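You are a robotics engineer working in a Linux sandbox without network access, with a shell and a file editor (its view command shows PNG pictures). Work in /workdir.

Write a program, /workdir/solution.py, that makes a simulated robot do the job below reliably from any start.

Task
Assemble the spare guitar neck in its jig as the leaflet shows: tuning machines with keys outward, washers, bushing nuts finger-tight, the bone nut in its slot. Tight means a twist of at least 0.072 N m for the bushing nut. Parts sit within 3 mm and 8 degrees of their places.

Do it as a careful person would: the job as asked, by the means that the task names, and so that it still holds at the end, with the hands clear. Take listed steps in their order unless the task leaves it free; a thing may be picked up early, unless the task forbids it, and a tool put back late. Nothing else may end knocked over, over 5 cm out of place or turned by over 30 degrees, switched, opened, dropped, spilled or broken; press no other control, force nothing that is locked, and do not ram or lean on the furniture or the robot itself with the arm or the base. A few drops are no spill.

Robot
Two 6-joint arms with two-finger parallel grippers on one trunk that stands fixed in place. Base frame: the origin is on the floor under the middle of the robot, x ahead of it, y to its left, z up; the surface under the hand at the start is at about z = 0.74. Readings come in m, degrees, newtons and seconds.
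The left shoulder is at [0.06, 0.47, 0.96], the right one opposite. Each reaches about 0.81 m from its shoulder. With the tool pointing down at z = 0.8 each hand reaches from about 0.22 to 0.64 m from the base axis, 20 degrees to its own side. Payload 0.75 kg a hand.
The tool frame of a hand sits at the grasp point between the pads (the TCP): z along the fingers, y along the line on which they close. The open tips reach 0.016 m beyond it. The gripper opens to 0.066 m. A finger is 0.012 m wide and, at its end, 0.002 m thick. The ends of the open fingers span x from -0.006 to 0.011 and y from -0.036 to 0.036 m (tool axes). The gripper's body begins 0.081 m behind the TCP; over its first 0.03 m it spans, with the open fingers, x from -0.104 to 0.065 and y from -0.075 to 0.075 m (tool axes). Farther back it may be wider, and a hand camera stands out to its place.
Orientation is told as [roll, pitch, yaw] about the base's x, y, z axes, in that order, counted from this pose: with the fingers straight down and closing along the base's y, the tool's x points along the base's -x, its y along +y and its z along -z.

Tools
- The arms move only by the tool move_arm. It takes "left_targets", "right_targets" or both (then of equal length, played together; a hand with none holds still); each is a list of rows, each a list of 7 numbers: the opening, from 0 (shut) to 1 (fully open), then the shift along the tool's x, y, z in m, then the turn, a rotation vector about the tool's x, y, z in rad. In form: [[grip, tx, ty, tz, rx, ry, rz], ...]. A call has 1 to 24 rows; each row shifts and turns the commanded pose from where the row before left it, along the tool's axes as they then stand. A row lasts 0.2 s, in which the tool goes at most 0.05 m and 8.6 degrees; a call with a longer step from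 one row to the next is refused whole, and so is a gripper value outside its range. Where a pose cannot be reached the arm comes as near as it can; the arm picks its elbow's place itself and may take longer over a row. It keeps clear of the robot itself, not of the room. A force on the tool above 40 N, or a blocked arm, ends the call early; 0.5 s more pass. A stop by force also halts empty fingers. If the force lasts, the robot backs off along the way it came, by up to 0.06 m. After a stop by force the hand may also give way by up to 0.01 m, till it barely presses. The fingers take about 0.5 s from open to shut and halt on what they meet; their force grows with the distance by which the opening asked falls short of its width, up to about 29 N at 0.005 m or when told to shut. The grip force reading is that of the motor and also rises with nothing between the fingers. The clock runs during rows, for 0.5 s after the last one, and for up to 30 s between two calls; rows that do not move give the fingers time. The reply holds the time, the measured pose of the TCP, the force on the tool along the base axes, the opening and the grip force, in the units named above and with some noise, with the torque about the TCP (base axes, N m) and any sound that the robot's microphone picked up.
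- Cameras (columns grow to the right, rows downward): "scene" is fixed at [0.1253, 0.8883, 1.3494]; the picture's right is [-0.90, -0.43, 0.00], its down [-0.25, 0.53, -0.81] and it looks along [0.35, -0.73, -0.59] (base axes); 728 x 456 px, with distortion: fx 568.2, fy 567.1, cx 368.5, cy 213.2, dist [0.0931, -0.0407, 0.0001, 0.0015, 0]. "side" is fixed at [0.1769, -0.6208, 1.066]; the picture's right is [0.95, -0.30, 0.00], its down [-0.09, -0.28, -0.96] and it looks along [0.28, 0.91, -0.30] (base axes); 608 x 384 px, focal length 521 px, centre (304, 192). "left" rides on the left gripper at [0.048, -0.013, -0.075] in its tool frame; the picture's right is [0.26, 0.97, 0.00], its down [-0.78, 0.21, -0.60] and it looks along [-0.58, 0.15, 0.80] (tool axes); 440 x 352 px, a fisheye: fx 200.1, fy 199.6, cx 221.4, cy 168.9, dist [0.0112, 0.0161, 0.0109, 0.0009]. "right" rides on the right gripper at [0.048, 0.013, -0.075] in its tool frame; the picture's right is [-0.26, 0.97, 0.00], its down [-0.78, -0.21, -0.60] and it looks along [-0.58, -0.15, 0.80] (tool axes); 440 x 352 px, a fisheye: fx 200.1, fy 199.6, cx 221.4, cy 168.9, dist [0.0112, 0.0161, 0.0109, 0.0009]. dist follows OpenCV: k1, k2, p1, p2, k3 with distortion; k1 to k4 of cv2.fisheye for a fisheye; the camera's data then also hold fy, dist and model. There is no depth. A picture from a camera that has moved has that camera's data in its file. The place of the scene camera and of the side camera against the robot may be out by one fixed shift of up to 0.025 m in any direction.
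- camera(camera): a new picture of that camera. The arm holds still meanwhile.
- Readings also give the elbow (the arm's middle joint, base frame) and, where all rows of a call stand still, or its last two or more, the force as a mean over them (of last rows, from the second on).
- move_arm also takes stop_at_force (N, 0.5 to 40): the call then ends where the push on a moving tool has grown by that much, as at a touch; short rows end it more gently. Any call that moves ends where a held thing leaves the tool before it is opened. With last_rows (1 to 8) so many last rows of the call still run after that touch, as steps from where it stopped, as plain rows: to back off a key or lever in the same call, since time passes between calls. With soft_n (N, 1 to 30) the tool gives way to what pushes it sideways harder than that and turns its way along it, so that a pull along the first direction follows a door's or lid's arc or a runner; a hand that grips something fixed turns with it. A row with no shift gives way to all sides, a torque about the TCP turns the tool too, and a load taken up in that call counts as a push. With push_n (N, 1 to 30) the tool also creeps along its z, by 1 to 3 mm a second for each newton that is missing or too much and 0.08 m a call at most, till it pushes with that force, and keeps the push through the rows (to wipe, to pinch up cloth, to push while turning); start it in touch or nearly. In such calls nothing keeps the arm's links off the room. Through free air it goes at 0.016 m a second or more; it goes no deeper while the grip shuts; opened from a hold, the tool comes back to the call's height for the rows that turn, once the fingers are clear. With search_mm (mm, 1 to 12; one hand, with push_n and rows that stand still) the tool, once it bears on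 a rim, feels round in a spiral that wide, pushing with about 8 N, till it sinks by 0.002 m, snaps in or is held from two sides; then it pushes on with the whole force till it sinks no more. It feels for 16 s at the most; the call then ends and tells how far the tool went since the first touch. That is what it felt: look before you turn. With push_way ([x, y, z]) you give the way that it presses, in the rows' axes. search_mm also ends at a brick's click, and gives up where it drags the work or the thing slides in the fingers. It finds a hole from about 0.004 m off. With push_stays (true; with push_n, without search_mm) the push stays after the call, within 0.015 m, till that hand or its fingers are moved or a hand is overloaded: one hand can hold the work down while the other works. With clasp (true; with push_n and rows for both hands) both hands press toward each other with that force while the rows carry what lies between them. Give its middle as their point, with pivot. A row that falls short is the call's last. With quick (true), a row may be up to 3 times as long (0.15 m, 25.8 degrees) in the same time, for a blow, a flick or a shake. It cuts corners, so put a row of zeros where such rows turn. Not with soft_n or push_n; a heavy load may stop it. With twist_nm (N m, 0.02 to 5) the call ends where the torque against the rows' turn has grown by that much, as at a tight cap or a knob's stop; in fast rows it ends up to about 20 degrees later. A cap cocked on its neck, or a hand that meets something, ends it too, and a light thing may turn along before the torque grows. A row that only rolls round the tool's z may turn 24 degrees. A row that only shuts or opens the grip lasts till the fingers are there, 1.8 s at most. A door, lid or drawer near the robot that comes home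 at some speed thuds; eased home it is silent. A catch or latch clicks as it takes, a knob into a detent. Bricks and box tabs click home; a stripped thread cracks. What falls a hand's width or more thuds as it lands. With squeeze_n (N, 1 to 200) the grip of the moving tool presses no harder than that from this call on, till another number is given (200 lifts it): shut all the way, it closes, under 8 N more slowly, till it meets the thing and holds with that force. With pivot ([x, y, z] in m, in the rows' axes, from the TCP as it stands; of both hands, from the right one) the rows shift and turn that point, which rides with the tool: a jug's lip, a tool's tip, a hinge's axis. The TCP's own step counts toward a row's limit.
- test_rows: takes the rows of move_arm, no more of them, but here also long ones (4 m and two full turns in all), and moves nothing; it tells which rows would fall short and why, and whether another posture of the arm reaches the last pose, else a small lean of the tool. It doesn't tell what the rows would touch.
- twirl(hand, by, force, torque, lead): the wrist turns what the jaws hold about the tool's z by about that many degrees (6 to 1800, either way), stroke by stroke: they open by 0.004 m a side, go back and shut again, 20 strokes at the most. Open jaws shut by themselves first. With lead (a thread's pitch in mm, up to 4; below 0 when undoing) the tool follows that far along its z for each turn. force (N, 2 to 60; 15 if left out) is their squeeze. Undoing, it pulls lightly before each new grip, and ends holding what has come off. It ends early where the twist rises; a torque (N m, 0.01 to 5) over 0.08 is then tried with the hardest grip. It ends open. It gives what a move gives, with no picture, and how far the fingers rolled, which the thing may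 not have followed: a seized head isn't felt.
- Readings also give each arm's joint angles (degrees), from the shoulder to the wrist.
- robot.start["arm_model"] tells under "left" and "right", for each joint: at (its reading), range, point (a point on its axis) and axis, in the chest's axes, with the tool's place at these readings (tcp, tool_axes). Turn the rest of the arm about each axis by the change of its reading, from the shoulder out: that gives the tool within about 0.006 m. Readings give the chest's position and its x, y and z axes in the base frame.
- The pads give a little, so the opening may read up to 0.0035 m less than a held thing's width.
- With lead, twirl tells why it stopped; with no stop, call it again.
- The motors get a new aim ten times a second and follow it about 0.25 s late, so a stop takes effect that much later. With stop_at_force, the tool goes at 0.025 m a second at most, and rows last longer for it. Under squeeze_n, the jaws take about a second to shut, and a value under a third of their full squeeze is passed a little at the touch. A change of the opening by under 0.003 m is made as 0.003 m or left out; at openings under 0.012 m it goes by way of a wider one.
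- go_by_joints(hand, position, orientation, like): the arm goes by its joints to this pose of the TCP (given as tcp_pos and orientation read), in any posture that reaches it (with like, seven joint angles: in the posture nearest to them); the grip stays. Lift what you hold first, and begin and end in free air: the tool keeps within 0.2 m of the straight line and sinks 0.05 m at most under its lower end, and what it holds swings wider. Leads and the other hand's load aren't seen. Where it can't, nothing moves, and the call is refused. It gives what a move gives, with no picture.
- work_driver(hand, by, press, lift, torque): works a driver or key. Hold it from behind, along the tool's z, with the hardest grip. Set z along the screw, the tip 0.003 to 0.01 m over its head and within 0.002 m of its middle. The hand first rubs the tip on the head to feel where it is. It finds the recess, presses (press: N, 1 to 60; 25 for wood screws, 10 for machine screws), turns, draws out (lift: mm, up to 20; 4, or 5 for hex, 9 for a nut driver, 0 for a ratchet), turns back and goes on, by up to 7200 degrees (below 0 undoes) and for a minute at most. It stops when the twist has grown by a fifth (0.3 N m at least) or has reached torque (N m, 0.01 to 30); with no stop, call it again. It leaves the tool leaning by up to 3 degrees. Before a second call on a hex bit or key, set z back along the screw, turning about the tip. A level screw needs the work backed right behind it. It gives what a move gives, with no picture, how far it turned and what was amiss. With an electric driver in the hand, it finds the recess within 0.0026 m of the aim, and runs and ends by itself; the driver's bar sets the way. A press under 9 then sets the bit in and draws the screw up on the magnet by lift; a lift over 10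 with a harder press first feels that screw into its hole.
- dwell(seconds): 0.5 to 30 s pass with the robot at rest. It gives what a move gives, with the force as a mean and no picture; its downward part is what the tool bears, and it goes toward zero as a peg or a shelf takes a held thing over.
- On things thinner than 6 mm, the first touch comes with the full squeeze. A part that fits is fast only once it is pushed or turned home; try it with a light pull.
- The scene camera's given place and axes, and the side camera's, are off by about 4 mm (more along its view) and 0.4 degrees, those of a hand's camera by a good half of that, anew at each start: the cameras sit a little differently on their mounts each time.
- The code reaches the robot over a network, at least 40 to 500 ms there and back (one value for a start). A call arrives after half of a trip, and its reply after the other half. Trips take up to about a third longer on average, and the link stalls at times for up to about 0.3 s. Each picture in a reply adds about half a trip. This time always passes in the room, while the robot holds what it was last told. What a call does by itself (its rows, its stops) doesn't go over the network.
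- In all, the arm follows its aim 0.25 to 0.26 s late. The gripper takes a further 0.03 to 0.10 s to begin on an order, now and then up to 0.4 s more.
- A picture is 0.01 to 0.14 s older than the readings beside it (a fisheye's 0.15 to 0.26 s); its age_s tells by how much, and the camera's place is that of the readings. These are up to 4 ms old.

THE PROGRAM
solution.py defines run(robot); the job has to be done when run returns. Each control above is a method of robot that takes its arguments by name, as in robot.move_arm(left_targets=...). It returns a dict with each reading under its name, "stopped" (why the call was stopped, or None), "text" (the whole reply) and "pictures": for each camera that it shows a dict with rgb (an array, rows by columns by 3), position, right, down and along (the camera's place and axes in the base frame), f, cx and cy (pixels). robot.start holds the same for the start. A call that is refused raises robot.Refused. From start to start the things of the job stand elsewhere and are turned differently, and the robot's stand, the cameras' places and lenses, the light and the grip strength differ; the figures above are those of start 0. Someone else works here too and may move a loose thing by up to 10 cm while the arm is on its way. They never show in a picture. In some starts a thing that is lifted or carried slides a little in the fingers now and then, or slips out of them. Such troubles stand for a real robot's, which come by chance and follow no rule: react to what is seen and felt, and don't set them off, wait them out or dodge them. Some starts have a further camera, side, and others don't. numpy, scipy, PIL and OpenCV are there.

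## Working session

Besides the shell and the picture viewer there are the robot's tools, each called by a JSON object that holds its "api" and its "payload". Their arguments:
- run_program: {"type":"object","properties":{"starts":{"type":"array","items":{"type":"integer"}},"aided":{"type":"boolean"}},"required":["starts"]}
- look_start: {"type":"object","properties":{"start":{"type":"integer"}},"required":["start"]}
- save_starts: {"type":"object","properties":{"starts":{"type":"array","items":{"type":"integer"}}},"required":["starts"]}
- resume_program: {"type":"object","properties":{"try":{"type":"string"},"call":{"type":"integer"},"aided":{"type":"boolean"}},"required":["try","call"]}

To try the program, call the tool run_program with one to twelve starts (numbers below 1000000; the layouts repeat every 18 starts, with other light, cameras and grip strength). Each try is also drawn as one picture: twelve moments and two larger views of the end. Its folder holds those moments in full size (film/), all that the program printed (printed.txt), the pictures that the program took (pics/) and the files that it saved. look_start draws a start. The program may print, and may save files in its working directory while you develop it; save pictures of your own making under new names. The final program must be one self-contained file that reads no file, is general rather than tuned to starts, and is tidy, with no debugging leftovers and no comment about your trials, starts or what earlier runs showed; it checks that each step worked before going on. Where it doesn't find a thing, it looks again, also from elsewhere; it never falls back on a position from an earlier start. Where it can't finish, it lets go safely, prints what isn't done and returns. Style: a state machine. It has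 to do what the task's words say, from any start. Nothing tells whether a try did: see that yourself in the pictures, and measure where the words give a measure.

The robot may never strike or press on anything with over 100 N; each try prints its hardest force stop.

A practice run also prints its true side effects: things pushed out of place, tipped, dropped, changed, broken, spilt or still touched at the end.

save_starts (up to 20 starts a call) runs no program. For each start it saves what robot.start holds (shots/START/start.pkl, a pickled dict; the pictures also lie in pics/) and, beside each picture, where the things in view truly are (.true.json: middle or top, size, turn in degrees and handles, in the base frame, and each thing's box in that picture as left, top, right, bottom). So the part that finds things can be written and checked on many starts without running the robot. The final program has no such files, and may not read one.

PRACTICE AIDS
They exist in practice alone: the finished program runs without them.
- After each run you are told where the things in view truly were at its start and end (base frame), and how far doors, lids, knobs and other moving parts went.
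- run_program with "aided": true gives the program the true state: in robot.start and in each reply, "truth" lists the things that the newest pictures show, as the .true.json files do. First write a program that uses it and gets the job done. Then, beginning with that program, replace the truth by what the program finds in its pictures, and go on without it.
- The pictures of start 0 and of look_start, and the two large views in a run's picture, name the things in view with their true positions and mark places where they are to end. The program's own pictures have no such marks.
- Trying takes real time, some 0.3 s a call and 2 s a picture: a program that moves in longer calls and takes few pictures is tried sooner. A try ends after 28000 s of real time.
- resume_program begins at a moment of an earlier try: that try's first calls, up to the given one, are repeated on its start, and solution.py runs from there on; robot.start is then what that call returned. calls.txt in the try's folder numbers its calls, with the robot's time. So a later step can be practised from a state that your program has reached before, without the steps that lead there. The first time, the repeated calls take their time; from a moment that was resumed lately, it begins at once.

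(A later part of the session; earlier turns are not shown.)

```bash
cd /workdir && wc -l src/* solution.py && cat src/l_finder.py
```

```text
   220 src/a_geometry.py
   294 src/b_kit.py
   292 src/c_hand.py
   330 src/d_arm.py
   342 src/e_parts.py
   358 src/f_shop.py
   329 src/g_skills.py
   163 src/h_neck.py
   175 src/i_fasten.py
    61 src/j_bone.py
   139 src/k_survey.py
   103 src/l_finder.py
   130 src/m_job.py
  2884 solution.py
  5820 total


# ---------------------------------------------------------------- finding the small parts

WORK_AREA = (-300, 230, -270, 660)


def views_of(bench, pictures, point, count=3):
    """The pictures that show a place best, with nothing in the way."""
    around = point + np.c_[circle(7, 4), np.zeros(4)]
    views = []
    for picture in pictures:
        quality, rays = picture.view_of(around).min(), around - picture.eye
        if quality > 0.02 and (trace(bench.located, picture.eye, rays / norm(rays)[:, None])[2] > norm(rays) - 6).all():
            views.append((quality, picture))
    views.sort(key=lambda view: -view[0])
    return [picture for quality, picture in views[:count] if quality > 0.15 * views[0][0]]


def cluttered_tiles(bench, pictures, area):
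    """Groups of places at which the pictures agree that something small lies on the table or on the kit."""
    grid = table_grid(area, 1.5)
    grid[..., 2] = surface(grid, bench.supports())
    sums, weights = 0.0, 1e-6
    for picture in pictures:
        weight = cv2.erode(picture.view_of(grid + 8 * Z), np.ones((7, 7)))
        clutter = cv2.remap(picture.clutter(), picture.project(grid + 8 * Z).astype(np.float32), None, cv2.INTER_LINEAR)
        sums, weights = sums + weight * np.log(clutter + 0.01), weights + weight
    cluttered = (weights > 0.03) & (np.exp(sums / weights) > 0.037) & (grid[..., 2] < 50)
    cluttered[cluttered] = bench.inside_table(grid[cluttered]) > 6
    for part in bench.parts:
        local = carry(inverse(part.pose), grid[cluttered] + 4 * Z)
        cluttered[cluttered] = np.min([prism.distance(local) for prism in part.solids], 0) > 4
    for row, column in itertools.product(*(range(0, size, 10) for size in cluttered.shape)):
        tile = np.s_[row:row + 10, column:column + 10]
        if cluttered[tile].sum() > 5:
            yield grid[tile][cluttered[tile]]


def shaded_right(views, part):
    swatch = part.swatch()
    shades = np.concatenate([view.balance(view.read(view.project(swatch)))[view.shows(view.project(swatch))]
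                             for view in views if len(swatch)] + [np.zeros((0, 3))])
    return len(shades) == 0 or part.SHADES[0] < (shades - COLOURS['table']).mean() < part.SHADES[1]


def recognise(bench, views, kind, places, fallen):
    """For each posture of a kind, the part that suits the views best at or near one of these places.

    A part that stands on its head looks much like an upright one and is rarer, so it scores less.
    """
    places = places[np.argsort(norm(places - places.mean(0)))]
    on_board = bool(surface(places[0], [bench.board]))
    for posture, yaws in kind.POSTURES + kind.ON_BOARD * on_board + (kind.FALLEN + kind.PROPPED * on_board) * fallen:
        part, best = kind(posture), -1.0
        for yaw in yaws:
            poses = np.tile(turn(Z, yaw) @ posture, (len(places), 1, 1))
            poses[:, :3, 3] += places
            scores = outline_scores(views[:2] if len(yaws) > 20 else views, part.outline, poses)
            if scores.max() > best:
                part.pose, best = poses[scores.argmax()], scores.max()
        if best > 0.55 * kind.SURE:
            spread = (0.8, 0.8, 0, 0, 0, (len(yaws) > 1) * yaws.step / 2)
            part.pose, part.score = fit_outline(views, part.outline, part.pose, spread, part.level_axes(), 5, 60)
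            part.score -= 0.11 * (tilt_of(posture) > 160)
            if shaded_right(views, part):
                yield part


def is_new(bench, part):
    """Whether a part has its place to itself."""
    screws = [carry(body.pose, (*screw, 0)) for body in bench.bodies for screw in body.screws]
    taken = [other.centre for other in bench.parts] + screws
    return (norm((np.array(taken) - part.centre)[:, :2]).min() > 8
            and clearance(carry(part.pose, part.OUTLINE.points), 0, bench.parts + bench.bodies) > -0.8)


def find_parts(bench, pictures, fallen, area=WORK_AREA, credit=np.inf):
    """Add the missing parts that the pictures show to the bench; the large ones first, then the plainest.

    The kinds named as fallen are also sought on their sides.
    """
    kinds, found = [kind for kind in KINDS if bench.missing(kind)], []
    for places in cluttered_tiles(bench, pictures, area):
        views = views_of(bench, pictures, places.mean(0) + 8 * Z)
        if views:
            found += [part for kind in kinds for part in recognise(bench, views, kind, places, kind in fallen)]
    found.sort(key=lambda part: (not isinstance(part, Machine), 0.3 * bench.mistrust(part) - part.score))
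    for part in found:
        believed = part.score > part.SURE and bench.mistrust(part) < credit
        if believed and bench.missing(type(part)) and is_new(bench, part):
            bench.parts.append(part)
            debug('found', part.NAME, part.pose[:3, 3], round(tilt_of(part.pose)), round(100 * part.score))


def find_afresh(bench, pictures, fallen):
    """Seek all loose parts anew, as one may have pushed another off its place; keep what that doesn't gainsay."""
    loose = [part for part in bench.parts if part.post is None]
    bench.parts = [part for part in bench.parts if part.post is not None]
    find_parts(bench, pictures, fallen)
    for part in loose:
        if bench.missing(type(part)) and is_new(bench, part):
            bench.parts.append(part)
```

```bash
cd /workdir && sed -n 155,342p src/e_parts.py
```

```text
def laid(rotation, centre, height):
    """A posture: a part so turned, with its centre at a height over the origin."""
    return shift(z=height) @ rotation @ shift(*-np.array(centre))


class Part(Body):
    """A small part. Its origin lies in the middle of its underside; TURNS about z leave it as it was.

    It is sought in POSTURES, on the parts board also in those ON_BOARD, and later also in those it may have FALLEN
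    into or, on the board, be PROPPED up in; each comes with the yaws to try. It counts as seen where its OUTLINE scores
    SURE and its swatch lies within SHADES of the table's brightness. In the hand it shows its CLOSE_UP.

    The fingers come down at OPENING, within AIM of their place and PRESS beyond it, and read GRIP once they hold it.
    It may DROOP so far if it slides in them. If it lies astray, it is pinched at its HANDLE and tipped, to within
    TIPPING_SLACK of upright.
    """

    COUNT, TURNS, AIM, PRESS, SWIVEL, SURE, DROOP, TIPPING_SLACK = 6, (0,), 0.8, 0.0, 18.0, 0.8, 0.0, 0
    POSTURES, ON_BOARD, FALLEN, PROPPED = [(np.eye(4), range(1))], [], [], []
    moves = 0

    def __init__(self, pose):
        super().__init__([], self.SOLIDS)
        self.pose, self.score, self.post, self.done = pose, 0.0, None, False

    @property
    def centre(self):
        return carry(self.pose, self.CENTRE)

    @property
    def outline(self):
        return self.LYING if lying(self.pose) else self.OUTLINE

    def level_axes(self):
        """The world's axes at the part's centre, in its own frame."""
        return inverse(self.pose) @ shift(*self.centre)

    def doubt(self):
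        """Spread of a lying part's pose, in mm and degrees along and about the world's axes."""
        return np.array([0.8, 0.8, 0.3, 0, 0, 1.0])

    def turns(self, pose):
        return self.TURNS

    def grip(self, grasp):
        return self.GRIP

    def makeshifts(self):
        """Grasps that will do only for moving it."""
        return []

    def swatch(self):
        return carry(self.pose, self.SWATCH)

    def settled(self, pose):
        """The pose into which the part falls when it is let go in this one, just over the table."""
        postures = [posture @ turn(Z, angle) for posture, _ in self.POSTURES + self.FALLEN for angle in self.TURNS]
        posture = max(postures, key=lambda posture: posture[2, :3] @ pose[2, :3])
        return upright(*carry(pose, self.CENTRE)[:2], 0, heading(pose @ inverse(posture))) @ posture


def astray(pose):
    return tilt_of(pose) > 55


def lying(pose):
    return 55 < tilt_of(pose) < 125


def axis_heading(pose):
    return np.degrees(np.arctan2(pose[1, 2], pose[0, 2]))


class Machine(Part):
    """A tuning machine; its key points along x."""

    NAME, GRIP, OPENING, AIM, HEIGHT = 'tuning machine', (16.5, 21.0), 30.0, 1.2, 41.5
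    CENTRE, HANDLE, POST_GRIP, DROOP, TIPPING_SLACK = (0, 0, 5.4), (0, 0, 26), (2.5, 8.5), 22.0, 24
    SOLIDS = [Prism(rectangle(-10, 10, -10, 10), 0, 11), Prism(circle(4, 8), 11, HEIGHT),
              Prism(rectangle(10, 24, -2.5, 2.5), 4, 10), Prism(stadium(7.8, 11.3, 4) + (31, 0), 4, 10)]
    HOUSING, KEY = rectangle(-9.25, 9.25, -9.25, 9.25), stadium(7.2, 11, 9) + (31.1, 0)
    OUTLINE = (Outline(Prism(HOUSING, 0, 10.8), Prism(KEY, 5, 9.1), Prism(circle(3.8), 10.8, 14.5),
                       Prism(circle(2.4), 10.8, HEIGHT)).rim(HOUSING, 10.8, each=6).rim(KEY, 9.1).rim(KEY, 5)
               .rod((12, 0, 7.4), (21, 0, 7.4), 1.85, 0.6, 4).rod((0, 0, 19), (0, 0, 37), 2.5, 0.6))
    CLOSE_UP = (copy.copy(OUTLINE).rim(circle(4.3), 10.8).rod((0, 0, 11.5), (0, 0, 14), 4.2, 1, 3)
                .rim(circle(2, 8), 41.2))
    LYING = Glint(((-8, 5.4), (8, 5.4), 5.4), ((0, 14), (0, 40), 3), ((12, 7), (36, 7), 2.8))
    SURE, SWATCH, SHADES = 0.66, [(31, y, 8) for y in (-5, 0, 5)], (-0.8, 1)
    POSTURES = [(np.eye(4), range(0, 360, 6))]
    FALLEN = [(laid(turn(Y, -2.5) @ turn(X, roll), (0, 0, 5.4), 9.8), range(0, 360, 6)) for roll in (90, -90)]

    def grip(self, grasp):
        return self.POST_GRIP if carry(grasp, TIP)[2] > 15 else self.GRIP

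    def grasps(self, pose):
        return [grip_at((0, 0, 5.4 + tip_rise(lean)), yaw, lean) for yaw in (0, 180) for lean in range(-32, 41, 4)]

    def makeshifts(self):
        """By its post."""
        return [grip_at((0, 0, 22), yaw, lean) for yaw in range(0, 360, 30) for lean in range(-24, 37, 12)
                if not astray(self.pose)]


class Washer(Part):
    NAME, GRIP, FACE_GRIP, OPENING, PRESS = 'washer', (12.5, 16.5), (0.4, 2.5), 21.0, 2.0
    THICKNESS, TURNS = 1.8, range(0, 360, 24)
    CENTRE = HANDLE = (0, 0, THICKNESS / 2)
    SOLIDS = [Prism(circle(8.2), 0, THICKNESS)]
    OUTLINE = CLOSE_UP = LYING = Outline().rim(circle(7.9, 24), THICKNESS).rim(circle(4.6, 16), THICKNESS)
    SWATCH, SHADES = np.c_[circle(6.2, 8), np.full(8, THICKNESS)], (-0.95, 1)
    ON_BOARD = [(shift(z=PEG_SHOULDER - BOARD_TOP), range(1)), (laid(turn(Y, 35), CENTRE, 5.3), range(0, 360, 30))]
    PROPPED = [(laid(turn(Y, 65), CENTRE, 7.5), range(0, 360, 15))]

    def doubt(self):
        return np.array([0.8, 0.8, 0.6, 3, 3, 3] if tilt_of(self.pose) > 10 else [0.8, 0.8, 0, 0, 0, 0])

    def turns(self, pose):
        """A leaning washer, which slopes down along its x, is taken only by its level diameter."""
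        return (0,) if tilt_of(pose) > 10 else self.TURNS

    def grasps(self, pose):
        """Only upright fingers, set down on the surface, catch the rim of a washer that lies flat."""
        on_peg = abs(pose[2, 3] - PEG_SHOULDER) < 2
        leans = range(12, 45, 4) if tilt_of(pose) > 10 else range(0, 29 if on_peg else 1, 4)
        return [corner_grip(0.0, 0.6, lean) for lean in leans]


class Nut(Part):
    """A bushing nut, standing on its stem; two flats of its head face along y."""

    NAME, GRIP, STEM_GRIP, OPENING = 'bushing nut', (8.5, 13.2), (6.5, 8.5), 18.0
    WIDTH, HEIGHT, STEM, TURNS = 10.4, 12.0, 7.0, range(0, 360, 60)
    CENTRE = HANDLE = (0, 0, 9.75)
    SOLIDS = [Prism(circle(6.5, 6), 0, HEIGHT)]
    OUTLINE = (Outline(Prism(circle(5.95, 6), 7.5, HEIGHT), Prism(circle(3.85, 14), 0, 7.5))
               .rim(circle(5.95, 6), HEIGHT, each=4).rim(circle(3.05, 14), HEIGHT, 2)
               .rim(circle(6.2, 6), 7.5, 0.3, each=4).rim(circle(3.9, 14), 0, 0.7).rim(circle(3.05, 14), 0)
               .rod((0, 0, 1), (0, 0, 6), 3.9, 0.5, 4))
    CLOSE_UP = OUTLINE
    ON_POST = Outline(Prism(circle(2.5), 0, 22)).rim(circle(5.95, 6), HEIGHT, each=4).rim(circle(3.05, 14), HEIGHT)
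    LYING, SHADES = Glint(((0, 1), (0, 6), 3.9), ((0, 8), (0, 11), 5.4)), (-4, -0.55)
    POSTURES = [(np.eye(4), range(0, 60, 15)), (laid(turn(X, 180), CENTRE, 2.25), range(0, 60, 15))]
    FALLEN = [(laid(turn(Y, 90) @ turn(Z, 90), CENTRE, WIDTH / 2), range(0, 360, 15))]
    strokes = 0

    def doubt(self):
        return np.array([0.8, 0.8, 0, 0, 0, 5.0])

    def swatch(self):
        """The mouth of its bore, if that faces up."""
        mouths = carry(self.pose, [(0, 0, 0), (0, 0, self.HEIGHT)])
        return mouths[mouths[:, 2] > mouths[:, 2].min() + 9]

    def grip(self, grasp):
        return self.STEM_GRIP if carry(grasp, TIP)[2] < 5 and grasp[2, 2] > 0 else self.GRIP

    def grasps(self, pose):
        return [corner_grip(self.STEM - 1, 1.0, lean) for lean in range(0, 41, 4)]

    def makeshifts(self):
        """By the fingertips' corners: from any side if it stands, and lengthwise or crosswise if it lies."""
        yaws, height = range(0, 360, 10), 2.2 if astray(self.pose) else 0.7
        if lying(self.pose):
            yaws, height = np.add.outer(range(0, 360, 90), (-15, 0, 15)).ravel() + axis_heading(self.pose), -2
        middle = inverse(self.pose) @ shift(*carry(self.pose, (0, 0, 6.5)))
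        return [middle @ turn(Z, yaw) @ shift(max(lean - 20, 0) / 13) @ corner_grip(height, 0, lean)
                for yaw in yaws for lean in range(-32, 41, 4)]


class Bone(Part):
    """The bone nut; it is longest along x."""

    NAME, COUNT, GRIP, OPENING, SWIVEL, HEIGHT = 'bone nut', 1, (38.0, 44.0), 52.0, 0.0, 9.3
    CENTRE = HANDLE = (0, 0, HEIGHT / 2)
    SOLIDS = [Prism(rectangle(-21, 21, -2.5, 2.5), 0, HEIGHT)]
    OUTLINE = CLOSE_UP = grooved(*SOLIDS)
    LYING = Outline(*SOLIDS, cap=1.5).box(*SOLIDS, each=6)
    SWATCH, SHADES = [(x, 0, 8) for x in (-14, 0, 14)], (-0.5, 1)
    POSTURES, ON_BOARD = [], [(shift(z=PEDESTAL - BOARD_TOP), range(-90, 90, 6))]
    FALLEN = [(np.eye(4), range(-90, 90, 6)), (laid(turn(X, 90), CENTRE, 2.5), range(-90, 90, 6))]

    def grasps(self, pose):
        """By its ends, above what goes into the slot."""
        return [turn(Z, yaw) @ corner_grip(5.0, 0.8, lean) for yaw in (90, -90) for lean in range(0, 41, 4)]


KINDS = (Machine, Bone, Washer, Nut)
```

```bash
cd /workdir && cat src/k_survey.py src/m_job.py
```

```text
# ---------------------------------------------------------------- getting to know the bench

ALL_ROUND = np.arange(-180, 180, 4)


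def lattice(xs, ys):
    """Points on the table in rows that go back and forth."""
    return [np.array([x, y, 0.0]) for index, y in enumerate(ys) for x in xs[::1 if index % 2 else -1]]


def locate_jig(bench, count):
    """Make the jig, as all cameras together see it, the origin of the world; each time with the hands elsewhere."""
    views = bench.robot.start['pictures']
    for arm in bench.arms:
        arm.anchor(arm.command)
        if count:
            aside = -SIDES[arm.side] * (240 + 100 * np.sin(2.4 * count))
            arm.travel(bench.calibration.base @ shift(320, aside, 1050) @ pointing(0, 15))
    if count:
        views = {name: bench.robot.camera(camera=name)['pictures'][name] for name in views}
    pictures = [Picture(view) for view in views.values()]
    for picture in pictures:
        picture.pose = shift(z=-TABLE_HEIGHT) @ picture.pose
    score, pose = search_body(pictures, bench.jig, 0.0, (100, 900, -500, 700), ALL_ROUND)
    debug('jig', round(100 * score), pose[:2, 3], heading(pose))
    if score < 0.42:
        raise Trouble('the jig is not in sight')
    bench.calibration.set_origin(shift(z=TABLE_HEIGHT) @ pose)
    bench.located = [bench.jig]


def orient(bench, arm):
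    """Find the jig's plate in an arm's camera, and so where that arm stands; then look at it from other sides."""
    calibration, points = bench.calibration, np.array([(x, y, 15.0) for x in (-40, 40) for y in (-60, 150)])
    before = copy.deepcopy((calibration.errors, calibration.covariance))
    for distance, yaw in ((270, 0), (320, arm.bearing((0, 0))), (230, -arm.bearing((0, 0)) / 3)):
        calibration.errors, calibration.covariance = copy.deepcopy(before)
        if bench.take(arm).watch((-10, 20, 0), distance, yaw, 20.0):
            narrow = arm.picture()
            arm.set_opening(FULL_OPENING)
            picture = arm.picture()
            pose = search_body([picture], bench.jig, 0.0, (-200, 200, -250, 750), np.arange(-12, 13, 4))[1]
            calibration.absorb_points(picture, points, picture.project(carry(pose, points)), 4.0)
            fitting, due = calibration.absorb_edges(picture, [bench.jig]).get(bench.jig, (0, 1))
            debug('orient', arm.side, pose[:2, 3], heading(pose), fitting, due)
            if fitting > max(40, 0.55 * due):
                break
    else:
        raise Trouble(f'the {arm.side} hand does not find the jig')
    pictures = [narrow, picture]
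    for yaw in (1, 1.9):
        if arm.watch((-20, -10 * SIDES[arm.side], 0), 190, yaw * arm.bearing((0, 0))):
            pictures.append(bench.look(arm))
    if not calibration.absorb_fingers(arm.side, pictures):
        raise Trouble(f'the {arm.side} camera does not show its fingers')
    bench.oriented.append(arm)
    debug('fingers', calibration.errors[arm.side][18:21])


def look_over(bench, points, yaw=0.0, distance=200.0):
    """Pictures of these points, each from the arm that is nearer."""
    pictures = []
    for arm in sorted(bench.arms, key=lambda arm: norm(arm.pose[:2, 3])):
        for point in points:
            if bench.nearer_arm(point) is arm and arm.vantage(point, distance, yaw) is not None:
                bench.take(arm).watch(point, distance, yaw)
                pictures.append(bench.look(arm))
    return pictures


def locate_body(bench, pictures, body, levels, yaws, spread):
    """Find a body that lies at one of these levels."""
    score, pose = max((search_body(pictures, body, level, TABLE, yaws, bench.located * (len(levels) == 1))
                       for level in levels), key=lambda entry: entry[0])
    debug('body', round(100 * score), pose[:3, 3], heading(pose))
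    if score < 0.45:
        raise Trouble(f'the {"neck" if body is bench.neck else "parts board"} is not in sight')
    body.pose = pose
    bench.calibration.loosen(body, spread)
    bench.located.append(body)


def locate_bodies(bench, pictures):
    """Find the neck, at first on its rest, and the parts board; they then sharpen the pictures' poses."""
    flat = (4, 4, 0.01, 0.01, 0.01, 0.7)
    if bench.neck not in bench.located and bench.rest in bench.located:
        locate_body(bench, pictures, bench.neck, range(0, 61, 15), ALL_ROUND, (4, 4, 8, 2, 4, 1))
    if bench.neck not in bench.located:
        locate_body(bench, pictures, bench.neck, [REST_TOP], ALL_ROUND, flat)
    if bench.board not in bench.located:
        locate_body(bench, pictures, bench.board, [0.0], ALL_ROUND / 2, flat)
    for picture in pictures:
        if bench.rest not in bench.located:
            bench.rest.pose = shift(z=-REST_TOP) @ bench.neck.pose
        bench.calibration.absorb_edges(picture, bench.bodies)
    bench.located = list(bench.bodies)
    debug('bodies', bench.neck.pose[:3, 3], heading(bench.neck.pose), bench.board.pose[:3, 3], heading(bench.board.pose))


def locate_table(bench, pictures):
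    """Outline the part of the table that the pictures show."""
    grid = table_grid(TABLE, 2.0)
    pale = cv2.morphologyEx(np.uint8(likeness_map(pictures, grid, 'table') > 0.85), cv2.MORPH_OPEN, np.ones((9, 9)))
    if pale.sum() < 5000:
        raise Trouble('the table is not in sight')
    bench.table = Prism(cv2.convexHull(grid[pale > 0][:, :2].astype(np.float32))[:, 0], -1, 0)
    debug('table', bench.table.outline.min(0), bench.table.outline.max(0))


def survey(bench, count):
    """Look over the whole table, each time from other places, for whatever is not yet located."""
    swerve = np.array([np.sin(2.4 * count), np.sin(1.7 * count), 0])
    columns = (-160, -55, 55, 160)[:3 + min(count, 1)]
    points = [point + (25, 55, 0) * swerve for point in lattice(columns, range(-200, 561, 126))]
    pictures = look_over(bench, points, 35 * swerve[0])
    if bench.table is None:
        locate_table(bench, pictures)
    if len(bench.located) < len(bench.bodies):
        locate_bodies(bench, pictures)
    known, fallen = len(bench.parts), KINDS if count > 2 else bench.mislaid
    find_parts(bench, pictures, fallen)
    if len(bench.parts) == known:
        find_afresh(bench, pictures, fallen)


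def search_near(bench, part):
    """Look for a lost part where it was last, then round about. A washer may have come down round a post."""
    centre, pictures, before = part.centre * [1, 1, 0], [], bench.missing(type(part))
    posts = [post for post in bench.open_posts(Washer) * (bench.neck_seated and isinstance(part, Washer))
             if norm(bench.on_headstock(post)[:2, 3] - centre[:2]) < 20]
    for radius, count, reach in ((25, 2, 70), (95, 6, 160)):
        if 0 < before == bench.missing(type(part)):
            pictures += look_over(bench, centre + np.c_[circle(radius, count), np.zeros(count)])
            if pictures and any(check_washer(bench, pictures, part, post) for post in posts):
                bench.parts.append(part)
            else:
                find_parts(bench, pictures, [type(part)], np.add.outer(centre[:2], (-reach, reach)).ravel(), 2)


# ---------------------------------------------------------------- the state machine

class Job:
    """The leaflet's steps as states. Each does one piece of work, checks it and returns the state that follows.

    A trouble leads through recover and search back to the first state; the states whose work stands pass on at once.
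    """

    PATIENCE, MOST_CLEARINGS = 10, 30

    def __init__(self, robot):
        self.bench, self.state = Bench(robot), self.orient
        self.surveys, self.clearings, self.troubles, self.fewest_left = 0, 0, 0, np.inf

    def run(self):
        while self.state is not None:
            try:
                self.state = self.state()
            except (Trouble, self.bench.robot.Refused) as trouble:
                self.state = self.react(trouble)
            if len(self.left_to_do()) < self.fewest_left:
                self.troubles, self.fewest_left = 0, len(self.left_to_do())
            self.bench.whim = min(self.troubles, 4) / 10
            milestone(self)
        for item in self.left_to_do():
            print('Not done:', item)

    def react(self, trouble):
        print(f'In state {self.state.__name__}: {trouble}')
        debug('TROUBLE', self.state.__name__, repr(trouble))
        self.troubles += 1
        if self.troubles > self.PATIENCE:
            return self.finish if self.troubles < self.PATIENCE + 4 else None
        return self.survey if isinstance(trouble, Missing) else self.recover

    def left_to_do(self):
        bench = self.bench

        def each(kind, words):
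            return [f'a {kind.NAME} {words}'] * (kind.COUNT - sum(part.done for part in bench.known(kind)))

        return (each(Machine, 'is not in its pocket') + ['the neck is not in the jig'] * (not bench.neck_seated)
                + each(Washer, 'is not on its post') + each(Nut, 'is not tight') + each(Bone, 'is not in its slot'))

    def orient(self):
        bench = self.bench
        if not bench.oriented:
            locate_jig(bench, self.troubles)
        for arm in bench.arms[::-1]:
            if arm not in bench.oriented:
                orient(bench, arm)
        return self.machines if len(bench.located) == len(bench.bodies) else self.survey

    def survey(self):
        self.surveys += 1
        survey(self.bench, self.surveys - 1)
        return self.machines

    def machines(self):
        bench = self.bench
        if bench.missing(Machine):
            raise Missing('a tuning machine is not in sight')
        if not bench.neck_seated and self.clearings < self.MOST_CLEARINGS and rearrange(bench, bench.in_the_way()):
            self.clearings += 1
            return self.machines
        if not bench.open_posts(Machine):
            return self.neck
        fit_machine(bench, bench.open_posts(Machine)[0])
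        return self.machines

    def neck(self):
        if not self.bench.neck_seated:
            fit_neck(self.bench)
        return self.washers

    def washers(self):
        posts = self.bench.open_posts(Washer)
        if not posts:
            return self.nuts
        fit_washer(self.bench, posts)
        return self.washers

    def nuts(self):
        started = [nut for nut in self.bench.known(Nut) if nut.post is not None and not nut.done]
        if started:
            tighten_nut(self.bench, started[0])
        elif self.bench.open_posts(Nut):
            start_nut(self.bench, self.bench.open_posts(Nut))
        else:
            return self.bone
        return self.nuts

    def bone(self):
        if self.left_to_do():
            fit_bone(self.bench)
        return self.finish

    def recover(self):
        free_hands(self.bench)
        return self.search

    def search(self):
        while self.bench.lost:
            search_near(self.bench, self.bench.lost.pop())
        return self.orient

    def finish(self):
        free_hands(self.bench)
        self.bench.take(None)
        return None


def free_hands(bench):
    """Let go of whatever the hands hold, without dropping it, and draw them up."""
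    for arm in bench.arms:
        arm.send(arm.still(2))
        if arm.load is bench.neck:
            lay_neck(bench)
        elif arm.load is not None:
            set_aside(bench, arm)
        elif arm.aloft(arm.pose)[2, 3] > arm.pose[2, 3] + 1:
            arm.stay()
            arm.set_opening(max(arm.grip * FULL_OPENING, min(arm.opening + 10, FULL_OPENING) * (arm.grip == 0)))
            arm.slide(arm.aloft(arm.pose))


def run(robot):
    Job(robot).run()
```

```bash
cd /workdir && cat src/g_skills.py
```

```text
# ---------------------------------------------------------------- handling parts

FLAT_VIEW = 34


def sight(pictures, part, spread):
    """Correct a part's pose from pictures of it; tells whether they show it there."""
    pose, part.score = fit_outline(pictures, part.outline, part.pose, spread, part.level_axes())
    debug('sight', part.NAME, (step_between(part.pose, pose) * [1, 1, 1, 57, 57, 57]).round(1), round(part.score, 2))
    if part.score > 0.7 * part.SURE:
        part.pose = pose
    return part.score > 0.7 * part.SURE


def inspect(bench, arm, part):
    """Look at a part from close by, as it may have been moved or misjudged. Tells whether it lies about as expected."""
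    pictures, expected = [bench.look(arm)], part.pose
    seen = sight(pictures, part, 2 * part.doubt())
    if not seen or isinstance(part, Nut):
        places = table_grid((-6, 6.1, -6, 6.1), 1.0).reshape(-1, 3) + part.centre
        places[:, 2] = surface(places, bench.supports())
        rivals = [rival for rival in recognise(bench, pictures, type(part), places, True)
                  if rival.score > 0.9 * part.SURE]
        debug('rivals', [(round(100 * rival.score), round(tilt_of(rival.pose))) for rival in rivals])
        best = max(rivals, key=lambda rival: rival.score, default=None)
        if best is not None and best.score > part.score + (0.1 if astray(part.pose) else 0.2):
            part.pose = best.pose
        elif not seen:
            bench.lose(part, True)
            raise Trouble(f'a {part.NAME} is not where it was')
    step = step_between(expected, part.pose)
    return norm(step[:3]) < 4 and np.degrees(norm(step[3:])) < 14


def centred(held):
    """A part's pose in the hand once the pads have drawn it to their middle and squared its faces along y."""
    facing = np.sign(held[1, 1]) * (abs(held[1, 1]) > 0.93)
    return nudge(held, np.r_[0, -held[1, 3], 0, np.cross(facing * held[:3, 1], Y)])


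def in_hand(bench, arm):
    """Look how a part lies in the hand, where it may have slid or swivelled between the pads; tells whether it's seen.

    One picture can't tell a slide along the line of sight, so none is sought.
    """
    picture, part, held = bench.look(arm), arm.load, arm.held
    if not arm.holds():
        raise Trouble(f'the fingers have lost a {part.NAME}')
    pinch = carry(held, carry(inverse(held), TIP - 2 * Z) * Z)
    ray = pinch - bench.calibration.mount(arm.side)[:3, 3]
    axes = inverse(held) @ shift(*pinch) @ turn(Y, np.degrees(np.arctan2(ray[0], ray[2])))
    pose, score = fit_outline([picture], part.CLOSE_UP, arm.load_pose, (1, 0.15, 0, 0, 0, 0), axes)
    spread = 1.5, 0.15, 0, 0, part.SWIVEL, 0
    swivelled, its_score = fit_outline([picture], part.CLOSE_UP, arm.load_pose, spread, axes, count=800)
    angle = np.degrees(norm(step_between(pose, swivelled)[3:]))
    if angle > 4 and its_score > score + (0.08 if isinstance(part, Machine) else 0.12) + angle / 170:
        pose, score = swivelled, its_score
    debug('in hand', (step_between(np.eye(4), inverse(arm.load_pose) @ pose) * [1, 1, 1, 57, 57, 57]).round(1), round(score * 100), round(its_score * 100))
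    if score > 0.2:
        part.pose, arm.held = pose, inverse(arm.pose) @ pose
    return score > 0.2


def check_hand(bench, arm):
    if not in_hand(bench, arm):
        raise Trouble(f'a {arm.load.NAME} does not lie well in the hand')


def pick(bench, arm, part, grasp):
    """Take a part and lift it. Tells whether it did; it doesn't if the part proves to lie otherwise."""
    if not astray(part.pose):
        part.pose = bench.best_turn(arm, part, grasp, part.pose)[1]
    planned, centre = part.pose @ grasp, part.centre

    def tool():
        """The tool at the part as it is now seen, but not turned along with it if that leaves it no room or reach."""
        grasps = grasp, inverse(part.pose) @ shift(*part.centre - centre) @ planned
        return part.pose @ max(grasps, key=lambda way: min(bench.merit(arm, part, way, [part.pose], DARING), 2.5))

    opening = bench.widest(arm, part, planned)
    bench.take(arm).travel(shift(z=40) @ planned, opening)
    if not inspect(bench, arm, part):
        return False
    arm.slide(arm.standoff(tool()))
    picture = bench.look(arm)
    if lean_of(planned) < FLAT_VIEW:
        sight([picture], part, part.doubt())
    aim = tool()
    bench.failures.append(aim)
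    miss = arm.land(aim, part.AIM, press=part.PRESS)
    debug('landed', miss)
    if norm(miss[:2]) > 3 or miss[2] > 2.5:
        bench.lose(part)
        raise Trouble(f'the fingers do not get down round a {part.NAME}')
    if part.PRESS:
        arm.stay()
    arm.set_opening(0)
    debug('picked', (inverse(arm.pose) @ part.pose)[:3, 3] - inverse(grasp)[:3, 3], arm.opening)
    if isinstance(part, Nut) and arm.reads((Nut.STEM_GRIP[0], Nut.GRIP[1])) and not arm.reads(part.grip(grasp)):
        part.pose = part.pose @ shift(z=Nut.HEIGHT) @ turn(Y, 180)
        arm.set_opening(opening)
        return False
    if isinstance(part, Washer) and arm.reads(Washer.FACE_GRIP):
        arm.load = part
        raise Trouble('a washer has tipped up between the fingers')
    if not arm.reads(part.grip(grasp)):
        arm.set_opening(opening)
        bench.lose(part, True)
        raise Trouble(f'the fingers have missed a {part.NAME}')
    arm.seize(part, centred(inverse(arm.pose) @ part.pose))
    arm.slide(shift(z=15) @ arm.pose)
    in_hand(bench, arm)
    bench.failures.pop()
    return True


def convey(bench, arm, goal, pace=16.0):
    """Carry a part gently to a pose. So that a fall does little harm, it goes as straight over the table as the arm
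    allows and no higher than what stands in the way asks.
    """
    relief, sweep = bench.relief(arm.load), arm.sweep(arm.pose, goal, pace)
    tips = np.array([carry(pose, TIP) for pose in sweep])
    bulges = tips - np.linspace(tips[0], tips[-1], len(tips))
    for share in (1, 0.75, 0.5, 0):
        poses = [shift(*-share * bulge) @ pose for pose, bulge in zip(sweep, bulges)]
        if all(arm.reaches(arm.within_reach(arm.aloft(pose))) for pose in poses[1:-1]):
            break
    bulks = [arm.bulk(pose) for pose in poses]
    grazing = np.array([pose[2, 3] + (relief(bulk) - bulk[:, 2]).max() for pose, bulk in zip(poses, bulks)])
    heights = grazing + 9 + arm.load.DROOP
    heights[[0, -1]] = np.maximum(heights[[0, -1]], [arm.pose[2, 3], goal[2, 3]])
    apart = np.abs(np.subtract.outer(range(len(poses)), range(len(poses))))
    arm.pass_through(poses, (heights - 0.6 * pace * np.maximum(apart - 1, 0)).max(1), goal, None, pace)


def release(bench, arm):
    """Let go without a jerk and draw the hand up."""
    part, arm.load = arm.load, None
    arm.set_opening(bench.widest(arm, part, arm.pose))
    arm.slide(shift(z=30) @ arm.pose)


def put_down(bench, arm, pose, look=True):
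    """Set the part that an arm holds down on the bare table."""
    part = arm.load
    convey(bench, arm, arm.standoff(pose @ inverse(arm.held)))
    planned = pose @ inverse(arm.held)
    if look:
        in_hand(bench, arm)
    tool = max((pose @ inverse(arm.held), planned), key=arm.reaches)
    lowest = np.r_[carry(tool @ arm.held, part.corners), carry(tool, TIP_CORNERS)][:, 2].min()
    arm.land(shift(z=-lowest) @ tool, 2.0, press=2.0, tries=1 + look)
    debug('put down', arm.load_pose[:3, 3], round(tilt_of(arm.load_pose)))
    part.pose = part.settled(arm.load_pose)
    release(bench, arm)


def set_aside(bench, arm):
    """Empty a hand after a trouble: put down the part that it holds, or take note that it's gone.

    A machine that has slid through the fingers mostly hangs by its post, turned any way. A washer that has tipped up
    between them is put down aslant, so that it falls flat.
    """
    part, on_edge = arm.load, isinstance(arm.load, Washer) and arm.reads(Washer.FACE_GRIP)
    known = arm.holds() and not on_edge
    if part.post is not None:
        return release(bench, arm)
    if on_edge:
        arm.seize(part, shift(*TIP) @ turn(X, 90))
    elif not known and isinstance(part, Machine) and arm.reads(Machine.POST_GRIP):
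        arm.seize(part, arm.held @ shift(z=carry(inverse(arm.held), TIP)[2] - 29))
        part.corners = np.r_[part.corners, np.c_[circle(30), np.zeros(12)]]
    part.pose, grasp = arm.load_pose, inverse(arm.held)
    level, slant = (0, 25) if on_edge else (lean_of(part.settled(part.pose) @ grasp), 0)
    leans = sorted(range(-32, 45, 4), key=lambda lean: abs(lean - level)) if arm.holds() else []
    pose = next((pose for lean in leans for pose in bench.resting_poses(arm, part, grasp, lean, slant)), None)
    if pose is None:
        release(bench, arm)
    else:
        put_down(bench, arm, pose, known)
    if pose is None or not known:
        bench.lose(part)


def drag(bench, washer, arm, tool, way):
    """Drag a washer along with the shut fingers' corner in its hole, and look where it has got to."""
    hook = inverse(washer.pose) @ tool
    bench.take(arm).travel(shift(z=40) @ tool, washer.OPENING)
    if inspect(bench, arm, washer):
        arm.set_opening(0)
        arm.land(washer.pose @ hook, washer.AIM, press=washer.PRESS)
        washer.pose = shift(*way) @ washer.pose
        bench.lose(washer)
        aim = shift(*3 * way / norm(way) - 3 * Z) @ washer.pose @ hook
        arm.work([aim])
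        arm.work([shift(*(carry(aim, TIP) - carry(arm.pose, TIP))[:2]) @ aim])
        debug('dragged', carry(arm.pose, TIP) - carry(washer.pose @ hook, TIP))
        arm.stay()
        arm.slide(shift(z=30) @ arm.pose)
        search_near(bench, bench.lost.pop())


def rearrange(bench, parts):
    """Move the first of these parts that can be moved to where it lies better; tells whether there was one."""
    for part in parts:
        move = bench.rearrangement(part) if part.moves < 6 else None
        if move is not None:
            arm, grasp, pose = move
            debug('fetch', 'aside', part.NAME, part.pose[:3, 3], round(tilt_of(part.pose)), arm.side, round(lean_of(part.pose @ grasp)), pose[:2, 3].round(), round(lean_of(pose @ grasp)))
            part.moves += 1
            if pick(bench, arm, part, grasp):
                put_down(bench, arm, pose)
            return True
        stranded = isinstance(part, Washer) and tilt_of(part.pose) < 10 and not bench.takings(part)
        move = bench.dragging(part) if stranded else None
        if move is not None:
            debug('fetch', 'drag', part.pose[:3, 3], move[0].side, round(lean_of(move[1])), move[2])
            drag(bench, part, *move)
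            return True
    return False


def fetch(bench, kind, posts, rate):
    """Get a part of this kind into a hand that can take it to one of the posts; returns the arm and the post."""
    for _ in range(12):
        parts = bench.loose(kind)
        if not parts:
            raise Missing(f'no loose {kind.NAME} is in sight')
        ready = [part for part in parts if not astray(part.pose)]
        plan = ready and bench.choose(ready, posts, rate)
        if plan:
            part, post, arm, grasp, stopover = plan
            debug('fetch', kind.NAME, part.pose[:3, 3], round(tilt_of(part.pose)), post, arm.side, round(lean_of(part.pose @ grasp)), None if stopover is None else stopover[:2, 3].round())
            if pick(bench, arm, part, grasp):
                if stopover is None:
                    return arm, post
                put_down(bench, arm, stopover)
        elif not rearrange(bench, parts + bench.neighbours(parts)):
            break
    for part in bench.loose(kind):
        bench.lose(part, True)
    raise Trouble(f'no {kind.NAME} can be brought to its place')


# ---------------------------------------------------------------- tuning machines

FRESH_SLACK, POST_SLACK = 2.8, 4.6


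def cornered(arm, seat, tilt, inset, height):
    """A machine tipped onto the corner away from its key and toward the arm, so far in from the pocket's corner."""
    side = np.sign((arm.calibration.shoulder(arm.side) - seat[:3, 3]) @ seat[:3, 1])
    corner = np.array([-9.6, 9.6 * side, 0])
    return (seat @ shift(*corner) @ shift(inset, -side * inset, height) @ turn(Y, -tilt) @ turn(X, -side * tilt)
            @ shift(*-corner))


def seat_machine(bench, arm, seat):
    """Dip one corner into the pocket, slide it against both walls and stand the machine up there."""
    def tool(*stage):
        return cornered(arm, seat, *stage) @ inverse(arm.held)

    convey(bench, arm, shift(z=16) @ seat @ inverse(arm.held))
    for attempt, inset in enumerate((3, 5, 4, 6)):
        check_hand(bench, arm)
        if bench.room(arm, tool(0, 0, 0), round(arm.opening), [arm.load]) < -2:
            raise Trouble('a tuning machine has swivelled in the hand')
        arm.approach(tool(7, inset, 0))
        arm.glide(tool(7, inset, 0), free=False)
        arm.work([tool(7, -3.5, -1), tool(4, -3.5, -2), tool(0, -3.5, -5), tool(0, 0, -6)], pace=3)
        off = inverse(seat) @ arm.load_pose
        debug('seat', off[:3, 3], round(tilt_of(off), 1), round(heading(off), 1))
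        if norm(off[:2, 3]) < 2.2 + 0.5 * attempt and off[2, 3] < 2.1:
            arm.stay()
            arm.load.pose = seat
            return release(bench, arm)
        arm.work([shift(z=8) @ arm.pose])
        arm.slide(shift(z=16) @ seat @ inverse(arm.held))
    raise Trouble('a tuning machine does not go into its pocket')


def stands_in_pocket(pictures, machine, slack):
    """Look whether a machine stands flat in its pocket, with the top of its post within some slack of its place.

    If it doesn't, it keeps the pose in which it is seen.
    """
    seat = machine.pose = pocket_pose(machine.post)
    seen = sight(pictures, machine, (0.8, 0.8, 0.8, 3, 3, 2))
    off = inverse(seat) @ machine.pose
    debug('machine', machine.post, off[:3, 3], round(tilt_of(off), 1), round(heading(off), 1), carry(off, (0, 0, 35))[:2])
    machine.done = seen and off[2, 3] < 1.6 and norm(carry(off, (0, 0, 35))[:2]) < slack
    machine.pose = seat if machine.done else machine.pose
    return machine.done


def check_machines(bench, newest=None):
    """Look from several sides whether the machines in the jig stand flat; any other counts as loose again."""
    pictures = look_over(bench, [np.array([x, y, 20.0]) for x in (-25, 25) for y in (-25, 25)], distance=170)
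    amiss = [machine for machine in bench.known(Machine) if machine.post
             and not stands_in_pocket(pictures, machine, FRESH_SLACK if machine is newest else POST_SLACK)]
    for machine in amiss:
        machine.post = None
        if machine.score < 0.7 * machine.SURE:
            bench.lose(machine)
    if amiss:
        raise Trouble('a tuning machine does not stand flat in its pocket')


def fit_machine(bench, post):
    """Put a machine into a pocket, or take out the last one that was to follow it if the hand has no room there."""
    seat, model = pocket_pose(post), Machine(np.eye(4))

    def rate(_, arm, grasp):
        return bench.merit(arm, model, grasp, [seat, cornered(arm, seat, 7, 2.5, 2)])

    later = [machine for other in POSTS[POSTS.index(post):]
             for machine in bench.known(Machine) if machine.post == other]
    if later and not bench.ways(model, functools.partial(rate, post)):
        later[-1].post, later[-1].done = None, False
        if rearrange(bench, later[-1:]):
            return
    arm, _ = fetch(bench, Machine, [post], rate)
    machine = arm.load
    seat_machine(bench, arm, seat)
    machine.post = post
    if not stands_in_pocket([bench.look(arm)], machine, FRESH_SLACK):
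        check_machines(bench, machine)
```

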